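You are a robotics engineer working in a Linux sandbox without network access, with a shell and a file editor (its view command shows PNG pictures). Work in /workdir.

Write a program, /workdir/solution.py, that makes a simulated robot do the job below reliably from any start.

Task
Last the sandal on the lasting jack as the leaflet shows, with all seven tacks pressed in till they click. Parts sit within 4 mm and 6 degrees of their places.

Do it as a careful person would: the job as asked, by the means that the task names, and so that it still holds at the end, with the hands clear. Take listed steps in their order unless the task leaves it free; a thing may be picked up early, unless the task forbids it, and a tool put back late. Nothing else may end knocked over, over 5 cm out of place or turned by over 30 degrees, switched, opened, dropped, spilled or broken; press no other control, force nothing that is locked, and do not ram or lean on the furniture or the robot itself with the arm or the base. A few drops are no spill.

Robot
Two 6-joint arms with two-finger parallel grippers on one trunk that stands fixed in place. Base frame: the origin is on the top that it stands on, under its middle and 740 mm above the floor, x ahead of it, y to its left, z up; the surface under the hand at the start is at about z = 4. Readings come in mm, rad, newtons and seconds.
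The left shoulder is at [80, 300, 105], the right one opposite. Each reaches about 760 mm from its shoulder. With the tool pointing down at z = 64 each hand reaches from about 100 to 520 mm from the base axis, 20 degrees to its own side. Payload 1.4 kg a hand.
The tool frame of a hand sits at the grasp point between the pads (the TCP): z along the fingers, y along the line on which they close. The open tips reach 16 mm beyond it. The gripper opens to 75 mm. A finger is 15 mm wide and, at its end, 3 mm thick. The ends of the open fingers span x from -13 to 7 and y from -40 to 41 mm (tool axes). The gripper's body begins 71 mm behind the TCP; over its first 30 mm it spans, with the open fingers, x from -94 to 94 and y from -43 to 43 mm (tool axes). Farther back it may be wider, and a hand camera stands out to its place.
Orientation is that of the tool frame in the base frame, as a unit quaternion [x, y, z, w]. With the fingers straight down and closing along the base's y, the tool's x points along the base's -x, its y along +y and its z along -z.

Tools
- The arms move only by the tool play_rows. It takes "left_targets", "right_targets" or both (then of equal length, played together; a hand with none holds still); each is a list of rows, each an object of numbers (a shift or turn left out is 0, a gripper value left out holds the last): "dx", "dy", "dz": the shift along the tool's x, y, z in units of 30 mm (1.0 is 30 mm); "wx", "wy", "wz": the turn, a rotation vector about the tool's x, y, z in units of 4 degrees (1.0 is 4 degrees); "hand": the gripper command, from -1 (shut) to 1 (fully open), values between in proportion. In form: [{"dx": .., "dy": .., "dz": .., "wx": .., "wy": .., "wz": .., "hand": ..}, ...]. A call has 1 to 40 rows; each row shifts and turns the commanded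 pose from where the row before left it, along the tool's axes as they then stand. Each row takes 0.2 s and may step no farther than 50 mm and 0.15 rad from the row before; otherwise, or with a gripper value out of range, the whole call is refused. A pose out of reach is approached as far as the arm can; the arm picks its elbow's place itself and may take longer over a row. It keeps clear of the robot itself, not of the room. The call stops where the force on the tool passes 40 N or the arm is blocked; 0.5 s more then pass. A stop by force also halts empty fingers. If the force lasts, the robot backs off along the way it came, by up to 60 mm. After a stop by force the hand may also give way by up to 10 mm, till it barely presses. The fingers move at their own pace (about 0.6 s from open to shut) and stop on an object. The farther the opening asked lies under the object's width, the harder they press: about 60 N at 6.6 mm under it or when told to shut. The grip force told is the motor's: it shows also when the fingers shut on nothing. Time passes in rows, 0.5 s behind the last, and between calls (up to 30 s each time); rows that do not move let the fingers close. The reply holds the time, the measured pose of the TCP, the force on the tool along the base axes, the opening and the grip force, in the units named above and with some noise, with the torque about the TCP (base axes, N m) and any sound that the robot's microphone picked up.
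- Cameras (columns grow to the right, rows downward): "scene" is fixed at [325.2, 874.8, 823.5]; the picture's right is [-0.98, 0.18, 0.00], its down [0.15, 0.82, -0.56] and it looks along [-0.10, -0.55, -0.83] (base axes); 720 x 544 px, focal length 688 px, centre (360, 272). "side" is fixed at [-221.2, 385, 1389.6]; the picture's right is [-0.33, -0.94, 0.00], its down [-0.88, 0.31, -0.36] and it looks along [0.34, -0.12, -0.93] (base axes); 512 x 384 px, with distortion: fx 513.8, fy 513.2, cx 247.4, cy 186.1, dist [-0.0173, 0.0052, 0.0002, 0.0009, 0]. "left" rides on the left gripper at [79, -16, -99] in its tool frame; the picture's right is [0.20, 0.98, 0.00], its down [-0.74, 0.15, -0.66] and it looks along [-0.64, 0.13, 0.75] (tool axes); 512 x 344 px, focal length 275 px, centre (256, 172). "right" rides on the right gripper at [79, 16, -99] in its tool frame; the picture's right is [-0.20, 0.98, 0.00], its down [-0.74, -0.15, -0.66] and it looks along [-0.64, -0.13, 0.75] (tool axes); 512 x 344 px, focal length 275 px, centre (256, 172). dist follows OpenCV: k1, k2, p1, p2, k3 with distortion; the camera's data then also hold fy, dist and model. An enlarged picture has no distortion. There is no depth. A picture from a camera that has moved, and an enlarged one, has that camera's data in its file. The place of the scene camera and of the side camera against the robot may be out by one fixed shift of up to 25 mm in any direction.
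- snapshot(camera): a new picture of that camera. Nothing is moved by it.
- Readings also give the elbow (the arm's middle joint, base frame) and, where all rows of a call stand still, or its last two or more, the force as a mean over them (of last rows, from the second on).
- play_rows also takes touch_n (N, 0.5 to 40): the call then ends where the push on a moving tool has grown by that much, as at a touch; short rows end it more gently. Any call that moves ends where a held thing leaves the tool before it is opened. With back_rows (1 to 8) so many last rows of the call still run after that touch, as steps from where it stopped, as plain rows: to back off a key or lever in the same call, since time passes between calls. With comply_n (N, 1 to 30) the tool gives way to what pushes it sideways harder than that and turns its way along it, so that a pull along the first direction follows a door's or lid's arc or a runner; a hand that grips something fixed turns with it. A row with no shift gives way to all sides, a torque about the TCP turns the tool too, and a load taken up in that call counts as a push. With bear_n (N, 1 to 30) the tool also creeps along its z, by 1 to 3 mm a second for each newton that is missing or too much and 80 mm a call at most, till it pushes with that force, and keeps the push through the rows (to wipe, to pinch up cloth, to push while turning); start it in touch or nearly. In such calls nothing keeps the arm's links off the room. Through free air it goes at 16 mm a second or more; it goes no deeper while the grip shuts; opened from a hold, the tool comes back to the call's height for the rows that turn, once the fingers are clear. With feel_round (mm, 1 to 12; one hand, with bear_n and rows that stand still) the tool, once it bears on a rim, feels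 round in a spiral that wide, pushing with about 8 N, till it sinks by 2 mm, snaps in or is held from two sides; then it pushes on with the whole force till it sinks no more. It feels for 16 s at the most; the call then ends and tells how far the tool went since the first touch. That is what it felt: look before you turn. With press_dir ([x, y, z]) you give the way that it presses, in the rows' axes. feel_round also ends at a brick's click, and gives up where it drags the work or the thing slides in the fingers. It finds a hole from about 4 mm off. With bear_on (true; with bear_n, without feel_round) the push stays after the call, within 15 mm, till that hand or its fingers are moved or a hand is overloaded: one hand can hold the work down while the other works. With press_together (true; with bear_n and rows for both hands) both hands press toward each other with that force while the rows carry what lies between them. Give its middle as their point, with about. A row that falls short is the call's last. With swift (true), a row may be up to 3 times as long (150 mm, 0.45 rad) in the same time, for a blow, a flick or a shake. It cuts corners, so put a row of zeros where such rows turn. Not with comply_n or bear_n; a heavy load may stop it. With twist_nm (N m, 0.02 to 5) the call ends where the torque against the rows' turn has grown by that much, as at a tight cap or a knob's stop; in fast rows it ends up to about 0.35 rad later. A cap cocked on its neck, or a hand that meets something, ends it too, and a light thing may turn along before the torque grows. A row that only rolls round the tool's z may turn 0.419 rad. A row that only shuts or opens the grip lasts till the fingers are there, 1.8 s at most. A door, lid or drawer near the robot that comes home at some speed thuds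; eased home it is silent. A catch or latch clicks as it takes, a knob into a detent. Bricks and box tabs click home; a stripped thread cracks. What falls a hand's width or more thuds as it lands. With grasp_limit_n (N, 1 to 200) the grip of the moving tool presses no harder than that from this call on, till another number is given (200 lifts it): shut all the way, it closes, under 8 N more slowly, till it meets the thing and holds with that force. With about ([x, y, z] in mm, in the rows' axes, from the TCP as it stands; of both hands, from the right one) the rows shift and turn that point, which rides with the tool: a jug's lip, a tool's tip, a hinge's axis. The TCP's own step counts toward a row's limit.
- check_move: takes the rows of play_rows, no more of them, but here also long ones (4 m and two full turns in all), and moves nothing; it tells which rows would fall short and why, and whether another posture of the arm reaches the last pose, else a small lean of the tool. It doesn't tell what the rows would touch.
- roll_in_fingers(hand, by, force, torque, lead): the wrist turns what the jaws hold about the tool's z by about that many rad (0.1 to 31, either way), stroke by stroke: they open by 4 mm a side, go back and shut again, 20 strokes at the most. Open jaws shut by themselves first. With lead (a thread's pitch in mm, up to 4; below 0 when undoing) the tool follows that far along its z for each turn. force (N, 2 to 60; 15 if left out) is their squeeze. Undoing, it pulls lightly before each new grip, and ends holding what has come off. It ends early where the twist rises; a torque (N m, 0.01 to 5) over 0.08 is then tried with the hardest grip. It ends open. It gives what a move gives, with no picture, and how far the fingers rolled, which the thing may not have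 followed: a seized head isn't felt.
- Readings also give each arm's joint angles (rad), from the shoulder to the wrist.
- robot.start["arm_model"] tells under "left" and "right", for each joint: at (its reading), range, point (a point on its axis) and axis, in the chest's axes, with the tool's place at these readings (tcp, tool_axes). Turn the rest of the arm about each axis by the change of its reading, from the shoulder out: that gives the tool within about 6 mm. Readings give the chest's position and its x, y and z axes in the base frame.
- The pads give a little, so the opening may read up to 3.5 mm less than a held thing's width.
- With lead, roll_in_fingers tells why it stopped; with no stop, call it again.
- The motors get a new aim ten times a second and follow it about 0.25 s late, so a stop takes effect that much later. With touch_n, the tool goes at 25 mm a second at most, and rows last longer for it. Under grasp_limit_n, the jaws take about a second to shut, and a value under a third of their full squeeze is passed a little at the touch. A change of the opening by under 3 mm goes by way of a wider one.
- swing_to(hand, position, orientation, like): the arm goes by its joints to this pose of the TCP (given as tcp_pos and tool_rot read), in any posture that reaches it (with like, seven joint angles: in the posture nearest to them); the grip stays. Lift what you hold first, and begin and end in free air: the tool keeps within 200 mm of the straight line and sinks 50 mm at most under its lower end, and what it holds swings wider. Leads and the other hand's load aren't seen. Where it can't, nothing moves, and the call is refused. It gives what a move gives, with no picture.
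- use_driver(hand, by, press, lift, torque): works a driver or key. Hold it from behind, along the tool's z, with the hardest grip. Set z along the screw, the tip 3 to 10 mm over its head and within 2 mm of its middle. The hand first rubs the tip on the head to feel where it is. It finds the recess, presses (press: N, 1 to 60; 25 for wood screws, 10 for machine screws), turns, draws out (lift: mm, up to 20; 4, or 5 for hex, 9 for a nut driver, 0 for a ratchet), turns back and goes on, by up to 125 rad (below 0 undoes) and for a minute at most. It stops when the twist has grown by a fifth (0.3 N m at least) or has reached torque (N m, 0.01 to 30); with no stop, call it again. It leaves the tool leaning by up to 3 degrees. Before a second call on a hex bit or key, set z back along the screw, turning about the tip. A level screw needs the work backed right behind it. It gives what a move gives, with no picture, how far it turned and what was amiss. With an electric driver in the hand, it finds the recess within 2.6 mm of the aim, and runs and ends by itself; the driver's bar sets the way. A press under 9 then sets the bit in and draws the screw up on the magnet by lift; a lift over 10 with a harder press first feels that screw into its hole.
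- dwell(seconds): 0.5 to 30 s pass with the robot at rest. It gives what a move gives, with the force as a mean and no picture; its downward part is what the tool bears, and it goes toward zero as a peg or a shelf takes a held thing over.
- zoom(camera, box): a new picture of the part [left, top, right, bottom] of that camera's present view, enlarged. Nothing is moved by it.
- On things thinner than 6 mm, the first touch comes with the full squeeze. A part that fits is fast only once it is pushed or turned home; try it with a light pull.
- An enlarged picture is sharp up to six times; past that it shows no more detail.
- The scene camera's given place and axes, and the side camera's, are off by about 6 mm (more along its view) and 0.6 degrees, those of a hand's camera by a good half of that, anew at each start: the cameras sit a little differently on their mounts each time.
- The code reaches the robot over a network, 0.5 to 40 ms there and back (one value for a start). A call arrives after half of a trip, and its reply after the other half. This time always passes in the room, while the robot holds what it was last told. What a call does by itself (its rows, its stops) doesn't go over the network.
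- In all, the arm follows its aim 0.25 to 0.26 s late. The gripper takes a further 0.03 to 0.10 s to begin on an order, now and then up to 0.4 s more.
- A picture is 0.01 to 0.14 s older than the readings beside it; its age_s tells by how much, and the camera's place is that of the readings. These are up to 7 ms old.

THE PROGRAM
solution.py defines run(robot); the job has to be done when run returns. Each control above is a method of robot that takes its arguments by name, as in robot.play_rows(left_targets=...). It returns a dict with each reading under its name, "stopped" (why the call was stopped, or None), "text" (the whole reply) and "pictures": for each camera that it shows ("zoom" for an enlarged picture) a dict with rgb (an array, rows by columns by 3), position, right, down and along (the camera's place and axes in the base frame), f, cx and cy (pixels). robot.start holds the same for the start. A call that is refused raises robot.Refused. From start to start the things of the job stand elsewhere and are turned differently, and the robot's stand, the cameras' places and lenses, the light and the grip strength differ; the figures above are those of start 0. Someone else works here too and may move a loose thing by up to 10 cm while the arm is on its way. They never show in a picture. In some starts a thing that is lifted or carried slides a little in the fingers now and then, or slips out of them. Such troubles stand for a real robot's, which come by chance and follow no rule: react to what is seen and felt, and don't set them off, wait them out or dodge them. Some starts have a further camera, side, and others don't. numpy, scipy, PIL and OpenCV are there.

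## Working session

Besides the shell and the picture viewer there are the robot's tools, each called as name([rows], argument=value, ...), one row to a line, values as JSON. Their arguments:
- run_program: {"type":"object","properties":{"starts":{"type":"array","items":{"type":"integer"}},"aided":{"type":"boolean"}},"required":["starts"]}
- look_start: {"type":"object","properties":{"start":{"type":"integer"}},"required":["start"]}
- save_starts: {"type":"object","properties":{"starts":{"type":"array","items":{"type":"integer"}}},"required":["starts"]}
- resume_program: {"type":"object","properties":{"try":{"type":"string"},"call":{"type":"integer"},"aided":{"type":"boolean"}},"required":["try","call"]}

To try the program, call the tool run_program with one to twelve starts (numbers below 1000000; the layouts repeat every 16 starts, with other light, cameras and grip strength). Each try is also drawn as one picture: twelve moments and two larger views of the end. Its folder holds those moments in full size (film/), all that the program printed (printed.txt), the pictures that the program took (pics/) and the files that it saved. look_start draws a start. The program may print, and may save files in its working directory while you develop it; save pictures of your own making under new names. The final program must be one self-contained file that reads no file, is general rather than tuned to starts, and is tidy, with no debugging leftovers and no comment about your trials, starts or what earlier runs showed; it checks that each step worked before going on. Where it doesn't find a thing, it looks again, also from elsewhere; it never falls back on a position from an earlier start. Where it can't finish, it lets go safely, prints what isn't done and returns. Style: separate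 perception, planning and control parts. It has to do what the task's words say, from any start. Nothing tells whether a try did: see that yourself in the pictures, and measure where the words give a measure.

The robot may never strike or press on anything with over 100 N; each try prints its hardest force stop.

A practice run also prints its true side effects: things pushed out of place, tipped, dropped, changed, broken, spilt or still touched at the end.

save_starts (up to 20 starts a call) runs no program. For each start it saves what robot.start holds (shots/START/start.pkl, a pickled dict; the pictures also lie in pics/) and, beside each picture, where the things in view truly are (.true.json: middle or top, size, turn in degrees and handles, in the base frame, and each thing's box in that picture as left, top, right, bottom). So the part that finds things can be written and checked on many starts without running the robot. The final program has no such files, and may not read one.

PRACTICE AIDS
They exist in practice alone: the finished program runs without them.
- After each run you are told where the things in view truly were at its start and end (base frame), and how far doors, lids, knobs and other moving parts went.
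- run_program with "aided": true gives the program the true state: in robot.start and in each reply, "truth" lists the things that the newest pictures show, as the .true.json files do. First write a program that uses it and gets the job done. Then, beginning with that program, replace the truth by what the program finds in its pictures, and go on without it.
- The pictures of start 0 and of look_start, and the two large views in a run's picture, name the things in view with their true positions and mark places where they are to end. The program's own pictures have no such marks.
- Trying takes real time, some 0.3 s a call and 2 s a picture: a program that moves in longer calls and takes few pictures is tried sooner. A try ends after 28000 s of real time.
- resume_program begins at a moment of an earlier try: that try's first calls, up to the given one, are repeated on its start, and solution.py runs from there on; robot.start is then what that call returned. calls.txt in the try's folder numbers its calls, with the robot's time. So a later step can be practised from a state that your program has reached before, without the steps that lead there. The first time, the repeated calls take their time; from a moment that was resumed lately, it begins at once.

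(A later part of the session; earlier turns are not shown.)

```bash
cd /workdir && cat src/g_hands.py && sed -n 1,380p src/d2_transfer.py
```

```text
# ======================================================================
# Control: taking things up, changing the hold, and bringing them to their places
# ======================================================================

class Handling(Lookout):
    def refit(self, thing, views, reach):
        """Updates the pose of a thing that is not in the hand which took the pictures."""
        tilt = 0.06 if thing.leaning else 0.015
        fit = fit_shape(thing.part.mesh, thing.pose, views, reach, (8, 8, 2.5, tilt, tilt, 0.15), self.scene.blockers(thing))
        say("  refit", thing.part.name, round(fit.support, 2), round(fit.seen, 2), (thing.part.middle(fit.pose) - thing.middle).round(1), dpose(thing.pose, fit.pose))  #D
        draw("refit", views[-1], [(thing.part.mesh, fit.pose)])  #D
        if fit.support < 0.55 or fit.seen < min(0.15, 6 / thing.part.radius) or shade(thing.part, fit.pose, views[-1]) < -0.3:
            return False
        thing.pose = fit.pose
        return True

    def seek_again(self, thing):
        """Looks for a thing around where it was."""
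        self.views = []
        fit = self.examine(thing.part, thing.middle, [thing.pose], [thing])
        if fit.merit > 0.68 and not self.scene.has(thing.part, fit.pose, [thing]):
            thing.pose = fit.pose
        else:
            self.scene.lose(thing)

    def feel_in_hand(self, arm, views, reach):
        """Updates the pose of the held thing in the fingers. Returns False if the pictures show that it is not there."""
        part, blockers = arm.held.part, self.scene.blockers(arm.held)

        def fitted(looseness, pivot=0):
            guess = turned_about(arm.in_hand, 8 * Z, Y * pivot * DEG)
            sigma = (3, 0.7, 3, *looseness * np.array([0.04, 0.12, 0.04]))
            return fit_shape(part.mesh, guess, views, reach + looseness, sigma, blockers, arm.name)

        fit, least = fitted(0.001 if part is TACK else 1), 0.5 if part is LAST else 0.4
        if part is LAST:        # it is heavy enough to turn between the pads
            pivoted = [fitted(2.5, pivot) for pivot in range(-50, 51, 10)]
            for other in pivoted:
                other.support = (other.support - 0.03 - 0.15 * gap(other.pose, arm.in_hand)[1]) * (other.seen >= 0.12)
            fit = max([fit] + [other for other in pivoted if other.support > least], key=lambda other: other.support)
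        elif fit.support < least:
            fit = fitted(2.5)
        say("  in hand", part.name, round(fit.support, 2), round(fit.seen, 2), dpose(arm.in_hand @ pose(inv(arm.in_hand)[:3, 3]), fit.pose @ pose(inv(arm.in_hand)[:3, 3])))  #D
        draw("inhand", views[-1], [(part.mesh, views[-1].hand.tool @ fit.pose)])  #D
        if fit.seen < 0.12 or fit.support < least:
            return fit.seen < 0.12
        sight = unit(part.middle(fit.pose) - arm.calibration.mount()[:3, 3]) * (part is TACK)      # too small to tell its distance
        arm.hold(arm.held, shifted(fit.pose, sight * np.dot(sight, part.middle(arm.in_hand) - part.middle(fit.pose))))
        return True

    def size_up(self, thing, work, earlier=()):
        """Brings the open hand over a thing, or after an earlier look nearer to it, and measures it. Returns all the views."""
        arm, (back, reach) = work.arm, (16, 3) if earlier else (45, 8)
        before = thing.pose = thing.pose if earlier else work.way[-1]
        tool = shifted(thing.pose @ work.grasp.pose, -back * work.direction)
        if earlier:
            arm.move([tool])
        else:
            self.reach(arm, tool, work.opening)
        views = [*earlier, arm.look(apply(thing.pose, thing.part.corners), reach + 4)]
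        if not self.refit(thing, views, reach):
            arm.back_out(14)
            if thing in self.scene.lying():
                self.seek_again(thing)
            thing.missed += [work.grasp.pose] * int(np.linalg.norm(thing.middle - thing.part.middle(before)) < 8)
            raise Trouble(f"the {thing.part.name} is not where it was")
        if thing.part is TACK:
            thing.pose = spun_like(thing.pose, before)
        return views

    def close_on(self, thing, work, views=None):
        """Brings the open hand to a thing, by sight, and shuts it. Returns whether the fingers hold something."""
        arm, grasp = work.arm, work.grasp
        self.size_up(thing, work, views or self.size_up(thing, work))
        tool = thing.pose @ grasp.pose
        touching = grasp.touching and (thing.part is not INSOLE_PART or thing.lowest < 6)
        above = shifted(tool, -2.5 * touching * work.direction)
        arm.move([above], 7, free=False)
        arm.settle(above, within=0.8, along=0.7 * work.direction, tries=4, free=False)
        if touching:
            arm.touch_down(work.direction, 2.5, 2.5 if thing.leaning or thing.lowest > 6 else 8)
        arm.grip(0, 60 if thing.part is LAST or thing.part is TACK and 5 < grasp.width < 20 else 25)
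        self.views = []
        in_hand = inv(arm.pose) @ thing.pose
        say("  shut", thing.part.name, arm.opening, _STATE["reply"][arm.name + "_gripper_force"], "for", round(grasp.width, 1), dpose(tool, arm.pose))  #D
        arm.grasp = grasp
        arm.hold(thing, squeezed(in_hand, inv(grasp.pose)))
        return grasp.width - 5.5 < arm.opening < grasp.width * 1.1 + 3

    def take(self, thing, goal, waiting=()):
        """Takes a thing up, after what hinders that. It is planned anew if the robot or a close look speaks against it."""
        waiting = [*waiting, thing]
        while other := hindrance(self.scene, thing, waiting):
            self.set_aside(other, waiting)
            waiting.append(other)
        for _ in range(14):
            work = (len(thing.missed) < 4 or thing.lowest > 40) and plan_pick(self.scene, thing, goal)
            if not work:
                break
            arm, tool = work.arm, work.way[-1] @ work.grasp.pose
            self.make_way(arm)
            if arm.may_reach(tool, work.opening):
                say("PICK", thing.part.name, arm.name, "width %.1f open %.1f cost %.2f+%.2f" % (work.grasp.width, work.opening, work.cost, work.grasp.cost), tool[:3, 2])  #D
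                views = self.size_up(thing, work)
                as_planned = np.less(gap(tool, thing.pose @ work.grasp.pose), (2.5, 0.06)).all()
                if as_planned or pick_site(self.scene, thing).work(arm, work.grasp):
                    return self.pick(thing, work, views)
        self.seek_again(thing)
        if thing in self.scene.things and thing.lowest < 40:
            self.rake(thing)
        raise Trouble(f"no hand can get at the {thing.part.name}")

    def rake(self, thing):
        """Drives a thing along the bench with the shut fingertips, to where hands have more room."""
        work, thing.missed = plan_rake(self.scene, thing), []
        if work is None:
            return
        arm, shift, start = work.arm, work.way[0, :3, 3] - work.way[-1, :3, 3], work.way[-1] @ work.grasp.pose
        say("RAKE", thing.part.name, arm.name, thing.middle.round(), shift.round(), start[:3, 3].round(), start[:3, 2], start[:3, 1], work.cost)  #D
        self.reach(arm, shifted(start, -45 * work.direction), 0)
        arm.move([shifted(start, -10 * work.direction), shifted(start, 3 * Z)], 8, free=False)
        arm.touch_down(-Z, 3)
        end = shifted(arm.pose, shift + (-1 if thing.part in (SHANK_PART, INSOLE_PART) else 2.5) * Z)
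        arm.move([shifted(end, -shift), end, shifted(end, 3 * Z - 5 * unit(shift))], 6, free=False)
        thing.pose = shifted(thing.pose, shift - 5 * unit(shift))
        arm.trail = [plan_retreat(self.scene, arm, work.direction)]
        arm.back_out(12)
        self.seek_again(thing)

    def pick(self, thing, work, views):
        arm = work.arm
        if self.close_on(thing, work, views):
            start = arm.pose
            arm.move([shifted(start, T[:3, 3] - work.way[-1][:3, 3]) for T in work.way[-2::-1]], 10)
            arm.trail = []
            if self.feel_in_hand(arm, [arm.look(apply(thing.pose, thing.part.corners))], 4):
                return
            if thing.part is TACK and arm.opening > 1.5:
                self.set_aside(thing)
            else:
                arm.move([shifted(start, 2 * Z)], 10, free=False)
        if arm.held:
            thing.missed.append(work.grasp.pose)
            self.let_go(arm, work)
            self.seek_again(thing)
        raise Trouble(f"the {thing.part.name} is not held as it should be")

    def let_go(self, arm, work):
        """Opens the hand and draws it back."""
        arm.hold(None)
        with contextlib.suppress(Stopped):
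            arm.relax()
        arm.grip(work.opening)
        arm.trail = [plan_retreat(self.scene, arm, work.direction)]
        arm.back_out(12)

    def lay_down(self, work):
        arm, thing = work.arm, work.arm.held
        say("LAY", thing.part.name, work.way[-1][:3, 3])  #D
        self.reach(arm, work.way[0] @ inv(arm.in_hand))
        tool = work.way[-1] @ inv(arm.in_hand)
        arm.move([shifted(tool, (4 - min(tip_height(tool, work.grasp.width), 0)) * Z)], 10)
        arm.touch_down(-Z, 4)
        self.let_go(arm, work)
        thing.pose, self.views = work.way[-1], []
        if not self.refit(thing, [arm.look(apply(thing.pose, thing.part.corners), 12)], 8):
            self.seek_again(thing)
        if thing not in self.scene.things:
            raise Trouble(f"the {thing.part.name} is lost")

    def set_aside(self, thing, waiting=()):
        """Lays a thing down on a free part of the bench."""
        say("SET ASIDE", thing.part.name)  #D
        thing.asides += 1
        if thing in self.scene.lying():
            self.take(thing, None, waiting)
        work = plan_laying_down(self.scene, next(arm for arm in self.arms if arm.held is thing))
        if work is None:
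            raise Trouble(f"there is no room to lay the {thing.part.name} down")
        self.lay_down(work)

    def recover(self, afresh):
        """Draws the hands back into free air and checks what they hold. To start afresh, they lay it down."""
        for arm in self.arms:
            arm.back_out()
        for arm in self.arms:
            thing = arm.held
            if thing and arm.opening < arm.grasp.width - 7:
                say("LOST", thing.part.name)  #D
                arm.hold(None)
                self.scene.lose(thing)
                self.views = []
            elif thing and (not self.feel_in_hand(arm, [arm.look(apply(thing.pose, thing.part.corners), 15)], 8) or afresh):
                if work := plan_laying_down(self.scene, arm):
                    self.lay_down(work)

    def hand_over(self, giver, T, goal):
        """Holds the thing up in the pose T, and has the other hand take it with a grasp that works at the goal."""
        thing, taker = giver.held, giver.partner
        say("HAND OVER", thing.part.name, T[:3, 3])  #D
        self.reach(giver, T @ inv(giver.in_hand))
        if not self.feel_in_hand(giver, [giver.look(apply(thing.pose, thing.part.corners), 15)], 4):
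            raise Trouble(f"the {thing.part.name} is not held as it should be")
        site = handover_site(self.scene, thing.part, thing.pose, giver, giver.q, giver.grasp, self.scene.hard_clouds([thing]))
        plan = plan_direct([taker], site, goal)
        if plan is None:
            raise Trouble(f"the {taker.name} hand cannot get at the {thing.part.name}")
        if not self.close_on(thing, plan[1]):
            self.let_go(taker, plan[1])
            giver.hold(thing, giver.in_hand)
            raise Trouble(f"the {taker.name} hand has missed the {thing.part.name}")
        self.let_go(giver, Work(giver, giver.grasp, None, thing.pose[:3, :3] @ giver.grasp.approach, giver.grasp.width + 12, 0))
        self.park(giver)
        self.feel_in_hand(taker, [taker.look(apply(thing.pose, thing.part.corners))], 5)

    def fetch(self, thing, goal):
        """Gets a thing into a hand, with a hold that works at the goal. Returns the work to be done there."""
        thing.fetches += 1
        for _ in range(7):
            if thing not in self.scene.things:
                raise Trouble(f"the {thing.part.name} is lost")
            arm = next((arm for arm in self.arms if arm.held is thing), None)
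            if arm is None:
                self.take(thing, goal)
                continue
            hold = present_hold(arm)
            work = goal.work(arm, hold.grasp) or goal.eased(1.8).work(arm, hold.grasp)
            if any(arm.thudded for arm in self.arms):
                raise Trouble("something has fallen")
            if work:
                return work
            change = plan_change_of_hold(self.scene, thing, [hold], goal)
            if change is None:
                self.set_aside(thing)
            elif isinstance(change[2], Work):
                self.lay_down(change[2])
            else:
                self.hand_over(arm, change[2], goal)
        raise Trouble(f"no hold on the {thing.part.name} suits its place")


# ======================================================================
# Planning: which hand takes a thing how, and where it changes its hold
# ======================================================================

class Thing:
    def __init__(self, part, T, placed=False):
        self.part, self.pose, self.placed = part, T, placed
        self.missed = []    # the poses of the grasps that have failed on it
        self.asides = self.fetches = 0      # how often it was to be set aside, and to be fetched

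    @property
    def middle(self):
        return self.part.middle(self.pose)

    @property
    def lowest(self):
        return apply(self.pose, self.part.corners)[:, 2].min()

    @property
    def leaning(self):
        return self.part is not TACK and all(abs(np.dot(rest[2, :3], self.pose[2, :3])) < 0.995 for rest in self.part.rests)

    @property
    def cloud(self):
        return apply(self.pose, self.part.cloud)

    @property
    def light(self):
        """Whether a finger may brush it."""
        return not self.placed and self.part is not LAST

    def lies_on(self, other):
        """Whether it lies on a larger thing, or leans on it."""
        points, under = self.cloud[::3], other.cloud
        away, nearest = cKDTree(under).query(points, distance_upper_bound=4)
        near = np.isfinite(away)
        raised = self.middle[2] > other.lowest or self.part in (VAMP, BAND)
        return self.part.radius < other.part.radius and raised and near.any() and (points[near, 2] - under[nearest[near], 2]).max() > 0


def tack_place(hole):
    return pose([*hole, TAB_TOP if hole[1] else INSOLE])


class Scene:
    """What is known of the bench."""

    def __init__(self, arms):
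        self.arms, self.jack, self.things, self.lost = arms, None, [], []
        self.trunk = robot_shape(arms)
        self.robot = [(self.trunk.surface(9), 5.0)]

    def thing(self, part):
        return next((t for t in self.things if t.part is part), None)
< truncated lines 298-345 >
...  """
        part, (shape, base), found = thing.part, self.base_for(thing), []
        tries = [(3, np.array([0.5, 0.5, 2.5, 0.02, 0.02, 0.02]), guesses[0])] * (part in (TACK, SHANK_PART))
        tries += [(reach, reach * np.repeat([0.8, 0.012], 3), guess) for reach in (3.5, 9) for guess in guesses]
        for reach, sigma, guess in tries:
            bodies = [Body(shape, base, (1.5, 1.5, 1, 0.01, 0.01, 0.02)), Body(part.mesh, base @ guess, sigma, None, stale)]
            under, fit = fit_shapes(bodies, views, reach, samples=450, offsets=dict(offsets))
            say("  inspected %.2f %.2f | %.2f %.2f w%.2f" % (under.support, under.seen, fit.support, fit.seen, fit.weakest), dpose(under.pose, fit.pose))  #D
            fit.support *= self.may_bear(part, under.pose)
            found.append((under.support + fit.support + fit.weakest / 2 - 0.04 * len(found), under, fit))
            if under.support > 0.5 and fit.weakest > 0.7:
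                break
        _, under, fit = max(found, key=lambda fit: fit[0])
        for view in [v for v in views if v not in stale]:  #D
            draw("i", view, [(shape, under.drawn[view]), (part.mesh, fit.drawn[view])])  #D
        if fit.support < 0.45:
            return None
        if part is not LAST:
            self.move_assembly(under.pose)
        thing.pose = fit.pose
        return inv(under.pose) @ fit.pose

    def missing(self, part):
        return (sum(map(len, HOLES.values())) if part is TACK else 1) - sum(t.part is part for t in self.things)

    def find(self, part, views, count, rejected, everywhere=False, on_sole=False):
        """Fits for parts that are not yet known. Grey parts are told from grey furniture only when asked."""
        ignored = [(LEAFLET, self.jack)] + [(NEXT_TABLES, self.jack)] * (part is not LAST)
        if part in GREY_PARTS and not everywhere:
            ignored += [(JACK, self.jack), (self.trunk, pose())]
        return find_parts(part, views, self.jack, [(t.part, t.pose) for t in self.lying()], count, ignored, rejected, on_sole)

    def blockers(self, thing):
        """The posed shapes that may hide some of a thing."""
        near = [t for t in self.lying([thing]) if np.linalg.norm(t.middle - thing.middle) < t.part.radius + thing.part.radius + 20]
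        return self.hiding(near, thing.part)

    def hiding(self, things, part):
        """The bench and these things as posed shapes. The sandal counts as lower, lest it swallow a part that lies on it."""
        return [(BENCH, self.jack)] + [(t.part.mesh, shifted(t.pose, -2.5 * Z * (t.placed and part not in SLIDING))) for t in things]

    def footprints(self):
        furniture = [apply(self.jack, points) for points, _ in furniture_clouds()[:3]]
        return np.concatenate(furniture + [self.robot[0][0]] + [t.cloud for t in self.lying()])

    def lying(self, without=()):
        held = [arm.held for arm in self.arms]
        return [t for t in self.things if t not in without and t not in held]

    def hard_clouds(self, without=(), close=False):
        """What a hand must not touch. Unless it works close to the sandal, it gives that a wide berth."""
        things = [(t.cloud, 2.0 if not t.placed else 0.4 if close else 9.0) for t in self.lying(without) if not t.light]
        return self.robot + [(apply(self.jack, points), slack) for points, slack in furniture_clouds()] + things

    def soft_clouds(self, without=()):
        return [(t.cloud, 1.0) for t in self.lying(without) if t.light]

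    def around(self, arm, without=()):
        """All that this arm must keep clear of on its way."""
        other = arm.partner
        clouds = arm_clouds(other, other.q, other.opening)
        if other.held and other.held not in without:
            clouds.append((other.held.cloud, 1.0))
        if self.jack is None:
            unknown = box([0, 1], [-700, 700], [0, 500]).moved(pose([490, 0, 0], rot(Y * 30 * DEG)))
            return Obstacles(clouds + self.robot + [(unknown.surface(25), 10.0)], floor=100.0)
        return Obstacles(clouds + self.hard_clouds(without) + self.soft_clouds(without))


@functools.lru_cache(None)
def part_obstacles(part):
    return Obstacles([(part.cloud, 0.0)], floor=-1e4)


@functools.lru_cache(None)
def usable_grasps(part):
    """The grasps in which the closing fingers meet only what they are to hold, centred on it and with its true width."""
    grasps = []
    for grasp in part.grasps:
        x, y, z = apply(inv(grasp.pose), part.cloud).T
        rear, front, inner = (np.interp(-z, -FINGER_SECTIONS[:, 0], FINGER_SECTIONS[:, k]) for k in (1, 2, 3))
        between = (z < FINGERTIP) & (x > rear) & (x < front) & (np.abs(y) < grasp.width / 2 + 14)
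        if between.any():
            low, high = (y + inner)[between].min(), (y - inner)[between].max()
            if high - low < min(grasp.width * 1.3 + 4, OPEN - 10):
                extra = min(abs(high - low - grasp.width) * 0.1, 0.6)
                grasps.append(grasp._replace(pose=grasp.pose @ pose(Y * (low + high) / 2), width=high - low, cost=grasp.cost + extra))
    return grasps


def rough_costs(arm, poses, grasps, floor=0.0):
    """For each pose of a part and each grasp: a cost from the joints' ranges and the floor alone, or infinity."""
    tools = poses[..., None, :, :] @ np.array([g.pose for g in grasps])
    tips = tip_height(tools, np.array([g.width + 8 for g in grasps])) + [2.5 * g.touching for g in grasps]
    body = (tools[..., 2, :3] @ arm.balls[:, :3].T + tools[..., 2, 3:] - arm.balls[:, 3]).min(-1) - 3
    costs, free = np.full(tips.shape, np.inf), np.minimum(tips, body) > floor
    margin = arm.margin(arm.kin.inverse(tools[free]))
    costs[free] = np.where(margin > LEAST_MARGIN, 4 * np.maximum(0.3 - margin, 0) + 40 * np.maximum(0.08 - margin, 0), np.inf)
    return costs


Work = collections.namedtuple("Work", "arm grasp way direction opening cost")
Work.__doc__ = """How a hand works at a site.

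The held part goes along the way (poses, from free air to where it rests); the empty hand comes in
along the direction, or leaves against it, with this opening.
"""
BACKINGS = np.array([0, 4, 9, 16, 28, 45.0])


def present_hold(arm):
    return Work(arm, arm.grasp._replace(pose=inv(arm.in_hand), cost=0), None, None, None, 0)


class Site:
    """Where a part lies or is to go: the ways there, each with its toll, of which the least number of poses must be passed.

    A hand that only leaves the site empty need not be able to back off all the way.
    """

    def __init__(self, part, ways, hard, soft=None, least=None, spares=(24, 12), grasps=None, by_sight=False, tolls=0, only_left=False):
        self.part, self.ways, self.hard, self.soft, self.spares, self.by_sight = part, ways, hard, soft, spares, by_sight
        self.tolls, self.only_left = np.reshape(tolls, (-1, 1)), only_left
        self.least = least or len(ways[0])
        self.grasps = usable_grasps(part) if grasps is None else grasps
        self.known, self.rough = {}, {}

    def eased(self, by):
        site = copy.copy(self)
        site.hard, site.by_sight, site.known, site.rough = self.hard.eased(by), False, {}, {}
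        return site

    def rough_costs(self, arm, grasps):
        ends = np.array([[way[0], way[self.least - 1]] for way in self.ways])
        return rough_costs(arm, ends, grasps, self.hard.floor).max(1) + self.tolls

    def bounds(self, arm):
        """For each of the grasps, the least that it can cost."""
        if arm not in self.rough:
            self.rough[arm] = self.rough_costs(arm, self.grasps)
        return self.rough[arm].min(0)

    def best(self, arm, k):
        if (arm, k) not in self.known:
            self.bounds(arm)
            self.known[arm, k] = self.work(arm, self.grasps[k], self.rough[arm][:, k])
        return self.known[arm, k]

    def all(self, arms):
        works = [self.best(arm, k) for arm in arms for k in np.flatnonzero(np.isfinite(self.bounds(arm)))]
        return sorted(filter(None, works), key=lambda work: work.cost + work.grasp.cost)

    def least_cost(self, arms):
        least = np.inf
        for bound, a, k in sorted((bound + self.grasps[k].cost, a, k) for a, arm in enumerate(arms) for k, bound in enumerate(self.bounds(arm))):
            work = bound < least and self.best(arms[a], k)
            least = min(least, work.cost + work.grasp.cost) if work else least
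        return least

    def work(self, arm, grasp, rough=None):
        """The cheapest way to work here with one grasp, or None."""
        rough = self.rough_costs(arm, [grasp])[:, 0] if rough is None else rough
        best = None
        for k in np.argsort(rough, kind="stable"):
            if rough[k] >= (best.cost - 0.3 if best else np.inf):
                break
            found = self.along(arm, grasp, self.ways[k], rough[k])
            best = found if found and (not best or found.cost < best.cost) else best
        return best

    def along(self, arm, grasp, way, cost):
        tools = shifted(way @ grasp.pose, -2.5 * grasp.touching * way[:, :3, :3] @ grasp.approach)
        q = arm.kin.inverse(tools)
        count = np.cumprod(arm.margin(q) > LEAST_MARGIN).sum()
        if count < self.least:
            return None
        if self.part is LAST:
            cost += 25 * max(np.abs(arm.give(q[0], LAST_WEIGHT * Z, apply(inv(grasp.pose), LAST_BALANCE))).max() - 0.07, 0)
        count = np.cumprod(posture_room(arm, q[:count], grasp.width, self.hard) > 0).sum()
        for n in range(count, self.least - 1, -1):
            found = self.way_in(arm, grasp, way[n - 1], tools[n - 1])
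            if found:
                short = 0.02 * np.linalg.norm(way[n - 1, :3, 3] - way[-1, :3, 3])
                return Work(arm, grasp, way[:n], found[1], found[2], cost + short + found[0])
        return None

    def way_in(self, arm, grasp, T, tool):
        """The cost, direction and opening with which the empty hand best gets to the tool pose."""
        directions, best = [T[:3, :3] @ grasp.approach], None
        directions += [d for d in (tool[:3, 2], -Z) if np.dot(d, directions[0]) < 0.99 and np.dot(d, tool[:3, 2]) > 0.3]
        for (k, direction), spare in itertools.product(enumerate(directions), self.spares):
            opening = min(OPEN, grasp.width + spare)
            cost = 0.1 * k + 0.5 * self.spares.index(spare)
            if best and best[0] <= cost:
                continue
            tools = shifted(tool, -BACKINGS[:, None] * direction)
            q = arm.kin.inverse(tools)
            if (arm.margin(q) < LEAST_MARGIN - self.only_left * BACKINGS / 300).any():
                continue
            own = part_obstacles(self.part).hand_room(inv(T) @ tools, opening, arm.balls).min()
            room = posture_room(arm, q, opening, self.hard) if own > 0.8 else [-1]
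            if min(room) < 0 or room[-1] < 5:
                continue
            guard = guarded_room(arm.kin, q[0], opening)
            if guard < -25:
                continue
            cost += 0.3 * max(3.5 - own, 0) + 0.15 * max(3 - min(room), 0) + 0.1 * max(12 - guard, 0)
            if self.soft:
                brush = min(self.soft.hand_room(tools, opening, arm.balls).min(), self.soft.finger_room(tool, grasp.width))
                cost += 0.3 * max(2.5 - brush, 0) + 4 * (brush < -0.5) + max(-brush, 0) * 0.5
            if self.by_sight:
                middle = self.part.middle(T)
                rays = unit(carried(tools[3::2], arm.calibration.mount()[None, :3, 3]) - middle) * np.arange(16, 120, 4)[:, None]
                cost += 1.5 * (self.hard.ball_room(middle + rays, 2.0).min(1) < 0).sum()
            if not best or cost < best[0]:
                best = cost, direction, opening
        return best


def lifted(T, heights):
    return shifted(T, np.outer(heights, Z))


def escape(thing, others):
    """The least level shift after which none of the others overhangs a thing, or None."""
    cell, own = 2.5, thing.cloud
    corner = own[:, :2].min(0) - 8 * cell
    tops = np.full((np.ptp(own[:, :2], axis=0) / cell).astype(int) + 17, -np.inf)
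    for other in others:
        cells = np.floor((other.cloud[:, :2] - corner) / cell).astype(int)
        near = ((cells >= 0) & (cells < tops.shape)).all(1)
        np.maximum.at(tops, tuple(cells[near].T), other.cloud[near, 2])

    def free(shift):
        return (tops[tuple((((own + shift)[:, :2] - corner) / cell).astype(int).T)] < own[:, 2] + 2).all()

    if free(0 * Z):
        return 0 * Z
    for far in (4, 8, 13):
        ways = np.array([way for way in compass(12) if free(far * way)])
        if len(ways):
            return (far + 2) * ways[np.argmax(ways @ ways.sum(0))]
    return None


def pick_site(scene, thing):
    """The ways to take a thing up. Where none leaves the usual room around the hand, less will do."""
    part, lowest = thing.part, thing.lowest
    floor = lowest if part.radius < 60 or lowest < 6 else 0.0
    clouds, soft = ([(points[points[:, 2] > floor + 2.5], slack) for points, slack in clouds]
                    for clouds in (scene.hard_clouds([thing], close=lowest > 70), scene.soft_clouds([thing])))
    hard, soft = Obstacles(clouds, floor - 0.01), Obstacles(soft, -1e4)
    aside = [shifted(thing.pose, [70 * d + 30 * Z, 50 * d + 12 * Z, 20 * d + 8 * Z, 0 * Z]) for d in compass(12)]

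    def passable(way):
        return not scrapes(part, [blend(a, b, share) for a, b in zip(way[:2], way[1:]) for share in (0, 0.3, 0.6, 1)], hard)

    up, shift = [lifted(thing.pose, (45, 25, 10, 0))], escape(thing, [t for t in scene.lying([thing]) if t.light])
    if part is not LAST and shift is not None and shift.any():
        up = list(filter(passable, [shifted(thing.pose, [shift + 45 * Z, shift + 20 * Z, shift + 2 * Z, 0 * Z])])) or up
    covered_over = not (part is LAST and thing.pose[2, 2] > 0.98) and scrapes(part, lifted(thing.pose, np.arange(20, 55, 5)), hard, -3)
    for less, sideways in itertools.product((0, 1.7, 3.4, 5), (True,) if covered_over else (False, True)):
        ways = list(filter(passable, aside)) or up if sideways else up
        grasps = [g._replace(cost=g.cost + less + 1.5 * sum(np.less(gap(g.pose, bad), (8, 0.4)).all() for bad in thing.missed))
                  for g in usable_grasps(part)]
        hard = Obstacles([(points, max(slack - less, -1)) for points, slack in clouds], floor - 0.01) if less else hard
        turns = part.turns[::2] if sideways and part is TACK else part.turns
        site = Site(part, [way @ turn for way in ways for turn in turns], hard, soft, spares=(24, 12, 7), grasps=grasps, by_sight=part.radius < 60)
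        if np.isfinite(site.least_cost(scene.arms)):
            break
    return site


def rakes(scene, thing, direction, hard):
    """Grasps in which the shut fingertips stand on the bench just behind a thing, or inside it, to drive it along a direction."""
    part, count, grasps = thing.part, 900, []
    down = unit(np.c_[CHANCE.normal(0, 0.7, (count, 2)), -np.ones(count)])
```

```bash
cd /workdir && sed -n 381,763p src/d2_transfer.py
```

```text
    tools = np.array([frame_zy([0, 0, 0], z, y) for z, y in zip(down, CHANCE.normal(size=(count, 3)))])
    tools = shifted(tools, np.r_[thing.middle[:2], hard.floor + 0.1] - [lowest_spot(tool) for tool in tools])
    tools = shifted(tools, np.outer(hard.floor + 0.1 - tip_height(tools, 0), Z))
    tools = tools[np.max([arm.margin(arm.kin.inverse(tools)) for arm in scene.arms], 0) > 0.1]
    room = hard.ball_room(carried(tools, scene.arms[0].balls[:, :3]), scene.arms[0].balls[:, 3]).min(1)
    for tool in tools[np.argsort(-room)[:60]]:
        sweep = inv(thing.pose) @ shifted(tool, np.outer(np.arange(-part.radius - 24, part.radius, 3), direction))
        rooms = np.array([part_obstacles(part).finger_room(T, 0) for T in sweep])
        for k in np.flatnonzero((rooms[:-4] > 3.5) & (rooms[1:-3] <= 3.5) & (rooms[4:] < 0)):
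            grasps.append(Grasp(sweep[k], 0, sweep[k, :3, 2], True, 1 + tool[2, 2]))
    return grasps


def plan_rake(scene, thing):
    """The work of raking a thing along the bench to where hands have more room, or None."""
    floor = thing.lowest if thing.lowest < 12 and thing.part.radius < 60 else 0.0
    clouds = [(points[points[:, 2] > floor + 2.5], slack) for points, slack in scene.hard_clouds([thing], close=True)]
    hard, soft = Obstacles(clouds, floor - 0.01), Obstacles(scene.soft_clouds([thing]), -1e4)
    shifts = np.array([far * way for far in (25, 50, 85) for way in compass(12)])
    heights, ends = hard.points[:, 2], (thing.middle + shifts)[:, :2]
    tall, low = (cKDTree(hard.points[(heights > least) & (heights < 200), :2]).query(ends)[0] for least in (45, 0))
    merits = np.minimum(tall, 150) + np.minimum(low, 45) - 0.2 * np.linalg.norm(shifts, axis=1) + CHANCE.normal(0, 4, len(shifts))
    for shift in shifts[np.argsort(-merits)[:24]]:
        way = shifted(thing.pose, np.outer(np.linspace(1, 0, 5), shift))
        grasps = not scrapes(thing.part, way[:-1], hard, -2.5) and rakes(scene, thing, unit(shift), hard)
        works = grasps and Site(thing.part, [way], hard, soft, spares=(0,), grasps=grasps).all(scene.arms)
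        if works:
            return works[0]
    return None


def push_site(scene, tack):
    return Site(TACK, (tack.pose @ TACK.turns)[:, None], Obstacles(scene.hard_clouds([tack], close=True)), None, 1, (0,), pushing_grasps())


def pick_cost(scene, thing):
    return pick_site(scene, thing).least_cost(scene.arms)


def finished_sandal(scene):
    return [Thing(part, scene.jack @ LAST_ON_JACK @ place, placed=True) for part, place in PLACES.items()]


def under_the_work(scene, thing):
    """Whether the sandal on the jack would keep the hands from a thing that lies near."""
    if np.linalg.norm(thing.middle - apply(scene.jack @ LAST_ON_JACK, LAST.centre)) > 200 + thing.part.radius:
        return False
    alone, later = scene.with_only([thing]), scene.with_only([thing] + finished_sandal(scene))
    return thing.asides < 3 and pick_cost(later, thing) > max(pick_cost(alone, thing) + 1.5, 3)


def hindrance(scene, thing, spared):
    """A loose thing, not one of the spared, that lies on a thing or keeps the hands from it."""
    cost = pick_cost(scene, thing)
    for other in scene.lying([thing, *spared]):
        if other.placed or other.asides > 2 or np.linalg.norm(other.middle - thing.middle) > other.part.radius + thing.part.radius + 40:
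            continue
        hinders = other.lies_on(thing) or escape(thing, [other]) is None and escape(other, [thing]) is not None
        if cost > 4 and not hinders:
            hinders = pick_cost(scene.with_only(scene.lying([other])), thing) < cost - 3 and pick_cost(scene, other) < cost - 1
        if hinders and plan_pick(scene, other, None):
            return other
    return None


def scrapes(part, poses, obstacles, room=-1.5):
    return obstacles.ball_room(carried(np.array(poses), part.cloud[::4]), 0.0).min() < room


def goal_site(scene, thing, place):
    """The ways onto the jack or the last for a thing whose place is given in the last's frame."""
    part = thing.part
    last = scene.jack @ LAST_ON_JACK if part is LAST else scene.thing(LAST).pose
    hard, least, tolls = Obstacles(scene.hard_clouds([thing], close=True)), None, 0
    if part in (VAMP, BAND):
        stops, ways, least = np.array([250, 236, 222, 211, 204, 196]), [], 4
        hard = hard.eased(-1.4)
        for lift in (3, 6, 8):
            way = np.array([pose([x, 0, TAB_TOP + lift + np.interp(x, [210, 236], [0, 2.5])]) for x in stops])
            clear = part_obstacles(LAST).ball_room(carried(way, part.cloud[::3]), 0.0).min(1)
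            ways.append(way[:max(np.cumprod(clear > 1.7).sum(), least)])
    elif part is HEEL:
        ways = [shifted(place, [(-32, 0, 9), (-18, 0, 5), (-6, 0, 3), (0, 0, 0)])]
    elif part is TACK:
        ways = [lifted(place, (34, 16.5, 2))]
    else:       # a wrist at the end of its range may roll the thing while that is still high up
        heights, rolls, pivot = {LAST: ((58, 41, 17, 0), (12, 7, 2.5, 0), pose(-SOCKET_LEVEL * Z)),
                                 INSOLE_PART: ((62, 13, 5.2), (16, 4, 3), pose()), SHANK_PART: ((28, 10, 0), (10, 4, 3), pose())}[part]
        shares = np.array([0, 1, -1, 1.9, -1.9])
        ways = [lifted(place, heights) @ [pivot @ pose(rotation=rot(share * roll * DEG * X)) @ inv(pivot) for roll in rolls] for share in shares]
        tolls = np.repeat(shares ** 2, len(part.turns))
    spares = (22, 10) if part in (LAST, INSOLE_PART, HEEL) else (12, 7)
    soft = Obstacles(scene.soft_clouds([thing]), -1e4)
    return Site(part, [last @ way @ turn for way in ways for turn in part.turns], hard, soft, least, spares, tolls=tolls, only_left=True)


def slide_sites(scene, thing, place):
    """Where a strap or the heel piece hangs on the last, and its way from there to its place."""
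    part, last = thing.part, scene.thing(LAST).pose
    grasps = None if part is HEEL else tab_grasps(VAMP_RIMS if part is VAMP else BAND_RIMS, SHEET, touching=True)
    along = (inv(last) @ thing.pose)[0, 3] - place[0, 3]
    way = last @ shifted(place, np.outer([1, 0.5, 0], X * along))
    hard = Obstacles(scene.hard_clouds([thing], close=True))
    return [Site(part, [poses], hard, None, least, (14, 8), grasps) for poses, least in ((thing.pose[None], 1), (way, 2))]


def plan_direct(arms, source, goal):
    """The cheapest grasp that works at both sites: (cost, the work at the source, the work at the goal), or None."""
    own = np.array([g.cost for g in source.grasps])
    bounds = np.array([source.bounds(arm) + goal.bounds(arm) + own + arm.parked * 0.2 for arm in arms])
    best = None
    for a, k in zip(*np.unravel_index(np.argsort(bounds, None), bounds.shape)):
        if bounds[a, k] >= (best[0] - 0.4 if best else np.inf):
            break
        take = source.best(arms[a], k)
        put = take and goal.best(arms[a], k)
        if put and (not best or take.cost + put.cost + own[k] < best[0]):
            best = take.cost + put.cost + own[k], take, put
    return best


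def free_spots(scene, thing, count=7):
    """Places on the bench with room for the thing and for fingers around it, and a cost for each."""
    mounted = apply(scene.jack @ LAST_ON_JACK, LAST.sketch)
    unknown = [t.cloud for t in scene.lost if scene.missing(t.part) > 0]
    points = np.concatenate([p for p, _ in scene.hard_clouds([thing]) + scene.soft_clouds([thing])] + [mounted] + unknown)
    tree = cKDTree(points[points[:, 2] < 150][::2, :2], balanced_tree=False)
    grid = apply(scene.jack, [(x, y, 0) for x in range(-280, 340, 12) for y in range(-230, 250, 12)]) * [1, 1, 0]
    room = tree.query(grid[:, :2])[0]
    need = min(0.8 * thing.part.radius, 45)
    spare = np.minimum(room, thing.part.radius + 55) - need
    edge = -np.abs(apply(inv(scene.jack), grid)[:, 0] - 20).clip(min=250) + 250
    cramped = sum(np.maximum(225 - np.linalg.norm(grid - arm.kin.base * [1, 1, 0], axis=1), 0) for arm in scene.arms)
    score, spots = spare + edge - np.linalg.norm(grid - [260, 0, 0], axis=1) * 0.04 - 200 * (grid[:, 0] < 110) - 0.4 * cramped, []
    while len(spots) < count and score.max() > -10:
        k = score.argmax()
        if spare[k] > 8:
            spots.append((grid[k], (max(50 - spare[k], 0) + cramped[k]) * 0.03))
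        score[np.linalg.norm(grid - grid[k], axis=1) < 70] = -np.inf
    return spots


def costs_of(works, poses, floor=-0.01):
    """For each pose of the part and each work's arm and grasp: a rough cost, with what the work itself costs."""
    costs = np.zeros((len(poses), len(works)))
    for arm in {work.arm for work in works}:
        own = [k for k, work in enumerate(works) if work.arm is arm]
        costs[:, own] = rough_costs(arm, poses, [works[k].grasp for k in own], floor)
    return costs + [work.cost + work.grasp.cost for work in works]


def plan_relay(scene, thing, holds, finals, drop=0.0):
    """Where to lay the thing down for a new hold: (cost, the first hold, the work of laying it down), or None.

    With no final holds given, any free place will do. The fingertips may meet the bench so much earlier than the thing.
    """
    part, spots = thing.part, free_spots(scene, thing)
    rests = [(rest, 0) for rest in (part.rests[:1] if part in (LAST, TACK) else part.rests[:3])]
    if not finals and part.radius < 60:
        rests.append((shifted(thing.pose, -np.r_[thing.middle[:2], thing.lowest]), 4))
    choices = [(pose(spot, rot(Z * yaw * DEG)) @ rest, cost + unsteady)
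               for spot, cost in spots for rest, unsteady in rests for yaw in range(0, 360, 20)]
    later = scene if part is LAST or scene.thing(LAST).placed else scene.with_only(scene.things + finished_sandal(scene))
    hard, soft = Obstacles(later.hard_clouds([thing]), -0.01), Obstacles(scene.soft_clouds([thing]), -1e4)
    if part.radius > 60:
        choices = [(T, cost) for T, cost in choices if not any(scrapes(part, lifted(T, [4]), near, 3.5) for near in (hard, soft))]
    if not choices:
        return None
    poses, extra = np.array([c[0] for c in choices]), np.array([c[1] for c in choices])
    first, second = costs_of(holds, poses, -0.01 - drop), costs_of(finals, poses) if finals else np.zeros((len(poses), 1))
    total, best = first.min(1) + second.min(1) + extra, None

    def cheapest(site, works, costs):
        for k in np.argsort(costs)[:4]:
            found = np.isfinite(costs[k]) and site.work(works[k].arm, works[k].grasp)
            if found:
                return works[k].cost + works[k].grasp.cost + found.cost, works[k], found
        return None

    for n in np.argsort(total)[:70]:
        if total[n] >= (best[0] - 0.8 if best else np.inf):
            break
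        site = Site(part, [lifted(poses[n], (45, 25, 10, 0))], hard, soft, by_sight=part.radius < 60)
        again = cheapest(site, finals, second[n]) if finals else (0,)
        down = again and cheapest(site.eased(drop), holds, first[n])
        if down and (not best or down[0] + again[0] + extra[n] < best[0]):
            best = down[0] + again[0] + extra[n], down[1], down[2]
    return best


def plan_laying_down(scene, arm):
    """The work of laying what a hand holds on any free place, or None."""
    plans = (plan_relay(scene, arm.held, [present_hold(arm)], None, drop) for drop in (0, 3.5, 8, 16))
    return next((plan[2] for plan in plans if plan), None)


def plan_retreat(scene, arm, direction):
    """The pose to which an open hand draws back: against the direction, unless another way has more room."""
    obstacles, choices = Obstacles(scene.hard_clouds(close=True) + scene.soft_clouds()), []
    for k, (share, way) in enumerate(itertools.product((1, 0.6, 0.35), (direction, arm.pose[:3, 2], -Z))):
        tools = shifted(arm.pose, -share * BACKINGS[:, None] * way)
        q = arm.kin.inverse(tools)
        if arm.margin(q[1:]).min() > 0:
            room = posture_room(arm, q, arm.opening, obstacles)
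            lack = np.minimum(room[0] + 0.1 * share * BACKINGS, 2.5) - room
            choices.append((max(lack.max(), 1) + 0.1 * k + 1.0 * (way is not direction), tools[-1]))
    return min(choices, key=lambda choice: choice[0], default=(0, arm.pose))[1]


def handover_site(scene, part, T, giver, q, grasp, fixed):
    clouds = arm_clouds(giver, q, grasp.width + 12)
    return Site(part, [T[None]], Obstacles(fixed + clouds), spares=(22, 12))


def plan_handover(scene, thing, holds, finals):
    """Where to hold the thing up for the other hand: (cost, the first hold, the thing's pose), or None."""
    part = thing.part
    turns = Rotation.random(1500, random_state=CHANCE).as_matrix()
    middles = CHANCE.uniform([250, -70, 210], [400, 70, 330], (len(turns), 3))
    poses = np.array([pose(middle - R @ part.centre, R) for middle, R in zip(middles, turns)])
    first, second = costs_of(holds, poses), costs_of(finals, poses)
    pairs = []
    for a, b in itertools.product(range(len(holds)), range(len(finals))):
        costs = first[:, a] + second[:, b]
        if holds[a].arm is not finals[b].arm and np.isfinite(costs.min()):
            pairs.append((costs.min(), a, b, costs))

    @functools.lru_cache(None)
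    def giving(a):
        return Obstacles(hand_clouds(holds[a].arm, holds[a].grasp.pose, holds[a].grasp.width + 12), -1e4)

    fixed = scene.hard_clouds([thing])
    around = Obstacles(fixed + scene.soft_clouds([thing]))
    for _, a, b, costs in sorted(pairs, key=lambda pair: pair[0])[:600]:
        hold, final = holds[a], finals[b]
        if giving(a).hand_room(final.grasp.pose[None], final.grasp.width + 12, final.arm.balls)[0] < 2:
            continue
        for n in np.argsort(costs)[:3]:
            tool = poses[n] @ hold.grasp.pose
            q = hold.arm.kin.inverse(np.array([tool, shifted(tool, -40 * tool[:3, 2])]))
            if not np.isfinite(costs[n]) or hold.arm.margin(q).min() < LEAST_MARGIN:
                continue
            if posture_room(hold.arm, q, hold.grasp.width, around, apply(inv(hold.grasp.pose), part.sketch)).min() < 15:
                continue
            if handover_site(scene, part, poses[n], hold.arm, q[0], hold.grasp, fixed).work(final.arm, final.grasp):
                return costs[n], hold, poses[n]
    return None


def thinned(works, count=36):
    """The cheapest works, and an even choice of the others."""
    return works if len(works) <= count else works[:8] + works[8::math.ceil((len(works) - 8) / (count - 8))]


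def plan_change_of_hold(scene, thing, holds, goal):
    """How to get from one of the holds to one that works at the goal: (cost, hold, work of laying down or pose to hold up)."""
    holds, finals = thinned(holds), thinned(goal.all(scene.arms))
    if not holds or not finals:
        return None
    drop = 3.0 * (thing not in scene.lying())
    relay = plan_relay(scene, thing, holds, finals, drop) or thing.part is TACK and plan_relay(scene, thing, holds, finals, drop + 6)
    if relay and relay[0] < 7 or thing.part in (TACK, SHANK_PART):
        return relay or None
    handover = plan_handover(scene, thing, holds, finals)
    return handover if handover and (not relay or handover[0] + 3 < relay[0]) else relay


def plan_pick(scene, thing, goal):
    """How best to take up a thing that is to go to the goal, be it with a change of hold on the way, or only aside."""
    source = pick_site(scene, thing)
    if goal is None:
        holds = thinned(source.all(scene.arms))
        relay = holds and plan_relay(scene, thing, holds, None)
        return relay[1] if relay else None
    direct = plan_direct(scene.arms, source, goal)
    if direct and direct[0] < 5:
        return direct[1]
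    holds = source.all(scene.arms)
    change = plan_change_of_hold(scene, thing, holds, goal)
    if direct and (not change or direct[0] < change[0] + 3):
        return direct[1]
    return change[1] if change else next(iter(holds), None)


def sightlines(arm, middle, outward, distance):
    """The postures in which the camera looks past the fingers at a place, from these directions and distances."""
    def frames(z, y):
        x = unit(np.cross(y, z))
        return np.stack([x, np.cross(z, x), z], -1)

    aim = unit(np.c_[CHANCE.uniform([-0.3, -0.36], [0.3, -0.28], (len(outward), 2)), np.ones(len(outward))])
    cameras = shifted(np.eye(4), middle + outward * distance[:, None])
    cameras[:, :3, :3] = frames(-outward, CHANCE.normal(size=outward.shape)) @ np.swapaxes(frames(aim, Y), 1, 2)
    return arm.kin.inverse(cameras @ inv(arm.calibration.mount()))


def plan_view(scene, arms, middle, radius, earlier=()):
    """An arm and a posture from which its camera sees a place well, and from another side than in earlier views."""
    count, choices = 1500, []
    sight = Obstacles([(points[np.linalg.norm(points - middle, axis=1) > radius + 6], 0) for points, _ in scene.hard_clouds()], -1e4)
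    for arm in arms:
        outward = unit(CHANCE.normal(size=(count, 3)) * [0.55, 0.55, 0] + Z)
        distance = 170 + 1.4 * radius + CHANCE.uniform(0, 150, count)
        q = sightlines(arm, middle, outward, distance)
        cost = joint_span(q, arm.q) / 500 + distance / 200 + 3 * (1 - outward[:, 2]) + arm.parked * 0.7
        for view in earlier:
            cost += 4 * np.maximum(0.6 - np.linalg.norm(outward - unit(view.pose[:3, 3] - middle), axis=1), 0)
        good = np.flatnonzero(arm.margin(q) > 0.12)
        good = good[np.argsort(cost[good])[:120]]
        rays = middle + outward[good, None] * np.arange(10, 170, 7)[:, None]
        cost[good] += 3 * (sight.ball_room(rays, 0.0).min(1) < min(radius / 2 + 4, 15))
        choices += [(cost[k], arm, q[k]) for k in good]
    around = {arm: Obstacles(scene.hard_clouds() + scene.soft_clouds() + arm_clouds(arm.partner, PARK, OPEN)) for arm in arms}
    for _, arm, q in sorted(choices, key=lambda choice: choice[0]):
        if posture_room(arm, q[None], OPEN, around[arm])[0] > 14:
            return arm, q
    return None


def watch_posts(scene, arm, middle, postures, load):
    """Postures, each with a cost, from which an arm can watch a place while the other one works in these postures."""
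    count, worker = 6000, arm.partner
    outward = unit(np.c_[CHANCE.normal(size=(count, 2)), 0.1 + np.abs(CHANCE.normal(size=count))])
    distance = CHANCE.uniform(230, 430, count)
    q = sightlines(arm, middle, outward, distance)
    cost = joint_span(q, arm.q) / 900 + distance / 400
    good = np.flatnonzero(arm.margin(q) > 0.12)
    rays = middle + outward[good, None] * distance[good, None, None] * np.linspace(0.1, 1, 16)[:, None]
    apart = np.linalg.norm(rays[:, :, None] - link_balls(worker, postures[0])[0], axis=3) - LINK_RADII
    good = good[apart.min((1, 2), initial=AMPLE) > 15]
    busy = [(points, slack + 20) for posture in postures for points, slack in arm_clouds(worker, posture, worker.opening)]
    busy += [(carried(worker.kin.forward(postures), load).reshape(-1, 3), 25.0)]
    obstacles, chosen = Obstacles(scene.hard_clouds() + scene.soft_clouds() + busy), []
    for k in good[np.argsort(cost[good])]:
        if len(chosen) < 20 and (outward[chosen] @ outward[k] < 0.965).all() and posture_room(arm, q[k][None], OPEN, obstacles)[0] > 14:
            chosen.append(k)
    return [(q[k], cost[k]) for k in chosen]


def insight(view, shapes, focus, blockers):
    """How much a view tells of where two posed shapes lie against each other near the focus (3 by 3, 1 / mm^2)."""
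    scatter = 0.2 ** 2 * np.eye(2)
    for mesh, T in shapes:
        outline = Outline(mesh, T, view, shapes + blockers, 1.5, margin=2.0 * (mesh is shapes[0][0]))
        away = cKDTree(focus).query(apply(T, outline.points))[0]
        weights = 1.5 * outline.depth / view.f / (1 + (away / 25) ** 2) * 250 / np.maximum(outline.depth, 150)
        weights *= mesh is not TACK.mesh or outline.points[:, 2] < -0.5      # only its pin tells where a tack's tip is
        scatter += np.linalg.inv((outline.normals.T * weights) @ outline.normals + 1e-3 * np.eye(2))
    sight = unit(focus.mean(0) - view.pose[:3, 3])
    across = view.pose[:3, :2] - np.outer(sight, sight @ view.pose[:3, :2])
    return across @ np.linalg.inv(scatter) @ across.T


def plan_watch(scene, arm, base, focus, tools, along):
    """One or two postures from which an arm measures what the other one holds against a posed shape.

    The holder goes through these tool poses, and is watched from the last posture at the second of them.
    Errors along one direction matter less.
    """
    worker, mesh = arm.partner, arm.partner.held.part.mesh
    postures = worker.kin.inverse(tools)
    posts = watch_posts(scene, arm, focus.mean(0), postures, apply(worker.in_hand, worker.held.part.sketch))
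    posts += [(arm.q, -0.5)] * (not arm.parked)

    def told(view, k):
        hand = worker.hand._replace(tool=tools[k])
        view.hand, view.beside = (hand, None) if view.hand.name == worker.name else (view.hand, hand)
        return insight(view, [base, (mesh, tools[k] @ worker.in_hand)], focus, [(LEAFLET, scene.jack)])

    def error(information):
        return math.sqrt(np.trace((np.eye(3) - 0.75 * np.outer(along, along)) @ np.linalg.inv(information)))

    own = [told(worker.viewpoint(postures[k]), k) for k in (0, 1)]
    seen = [[told(arm.viewpoint(q), k) for k in (0, 1)] for q, _ in posts]

    def cost(order):
        first, then = own[0] + sum(seen[k][0] for k in order), own[1] + seen[order[-1]][1]
        return error(first + then + np.eye(3) / 16) + 0.3 * error(then + np.eye(3)) + sum(0.03 * (1 + posts[k][1]) for k in order)

    orders = [order for count in (1, 2) for order in itertools.permutations(range(len(posts)), count)]
    best = min(orders, key=cost, default=())
    say("  watch", len(posts), round(cost(best), 2), [(base[1][:3, :3].T @ unit(arm.viewpoint(posts[k][0]).pose[:3, 3] - focus.mean(0))).round(1).tolist() for k in best], "own", round(error(own[1] + np.eye(3)), 2))  #D
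    return [posts[k][0] for k in best]
```

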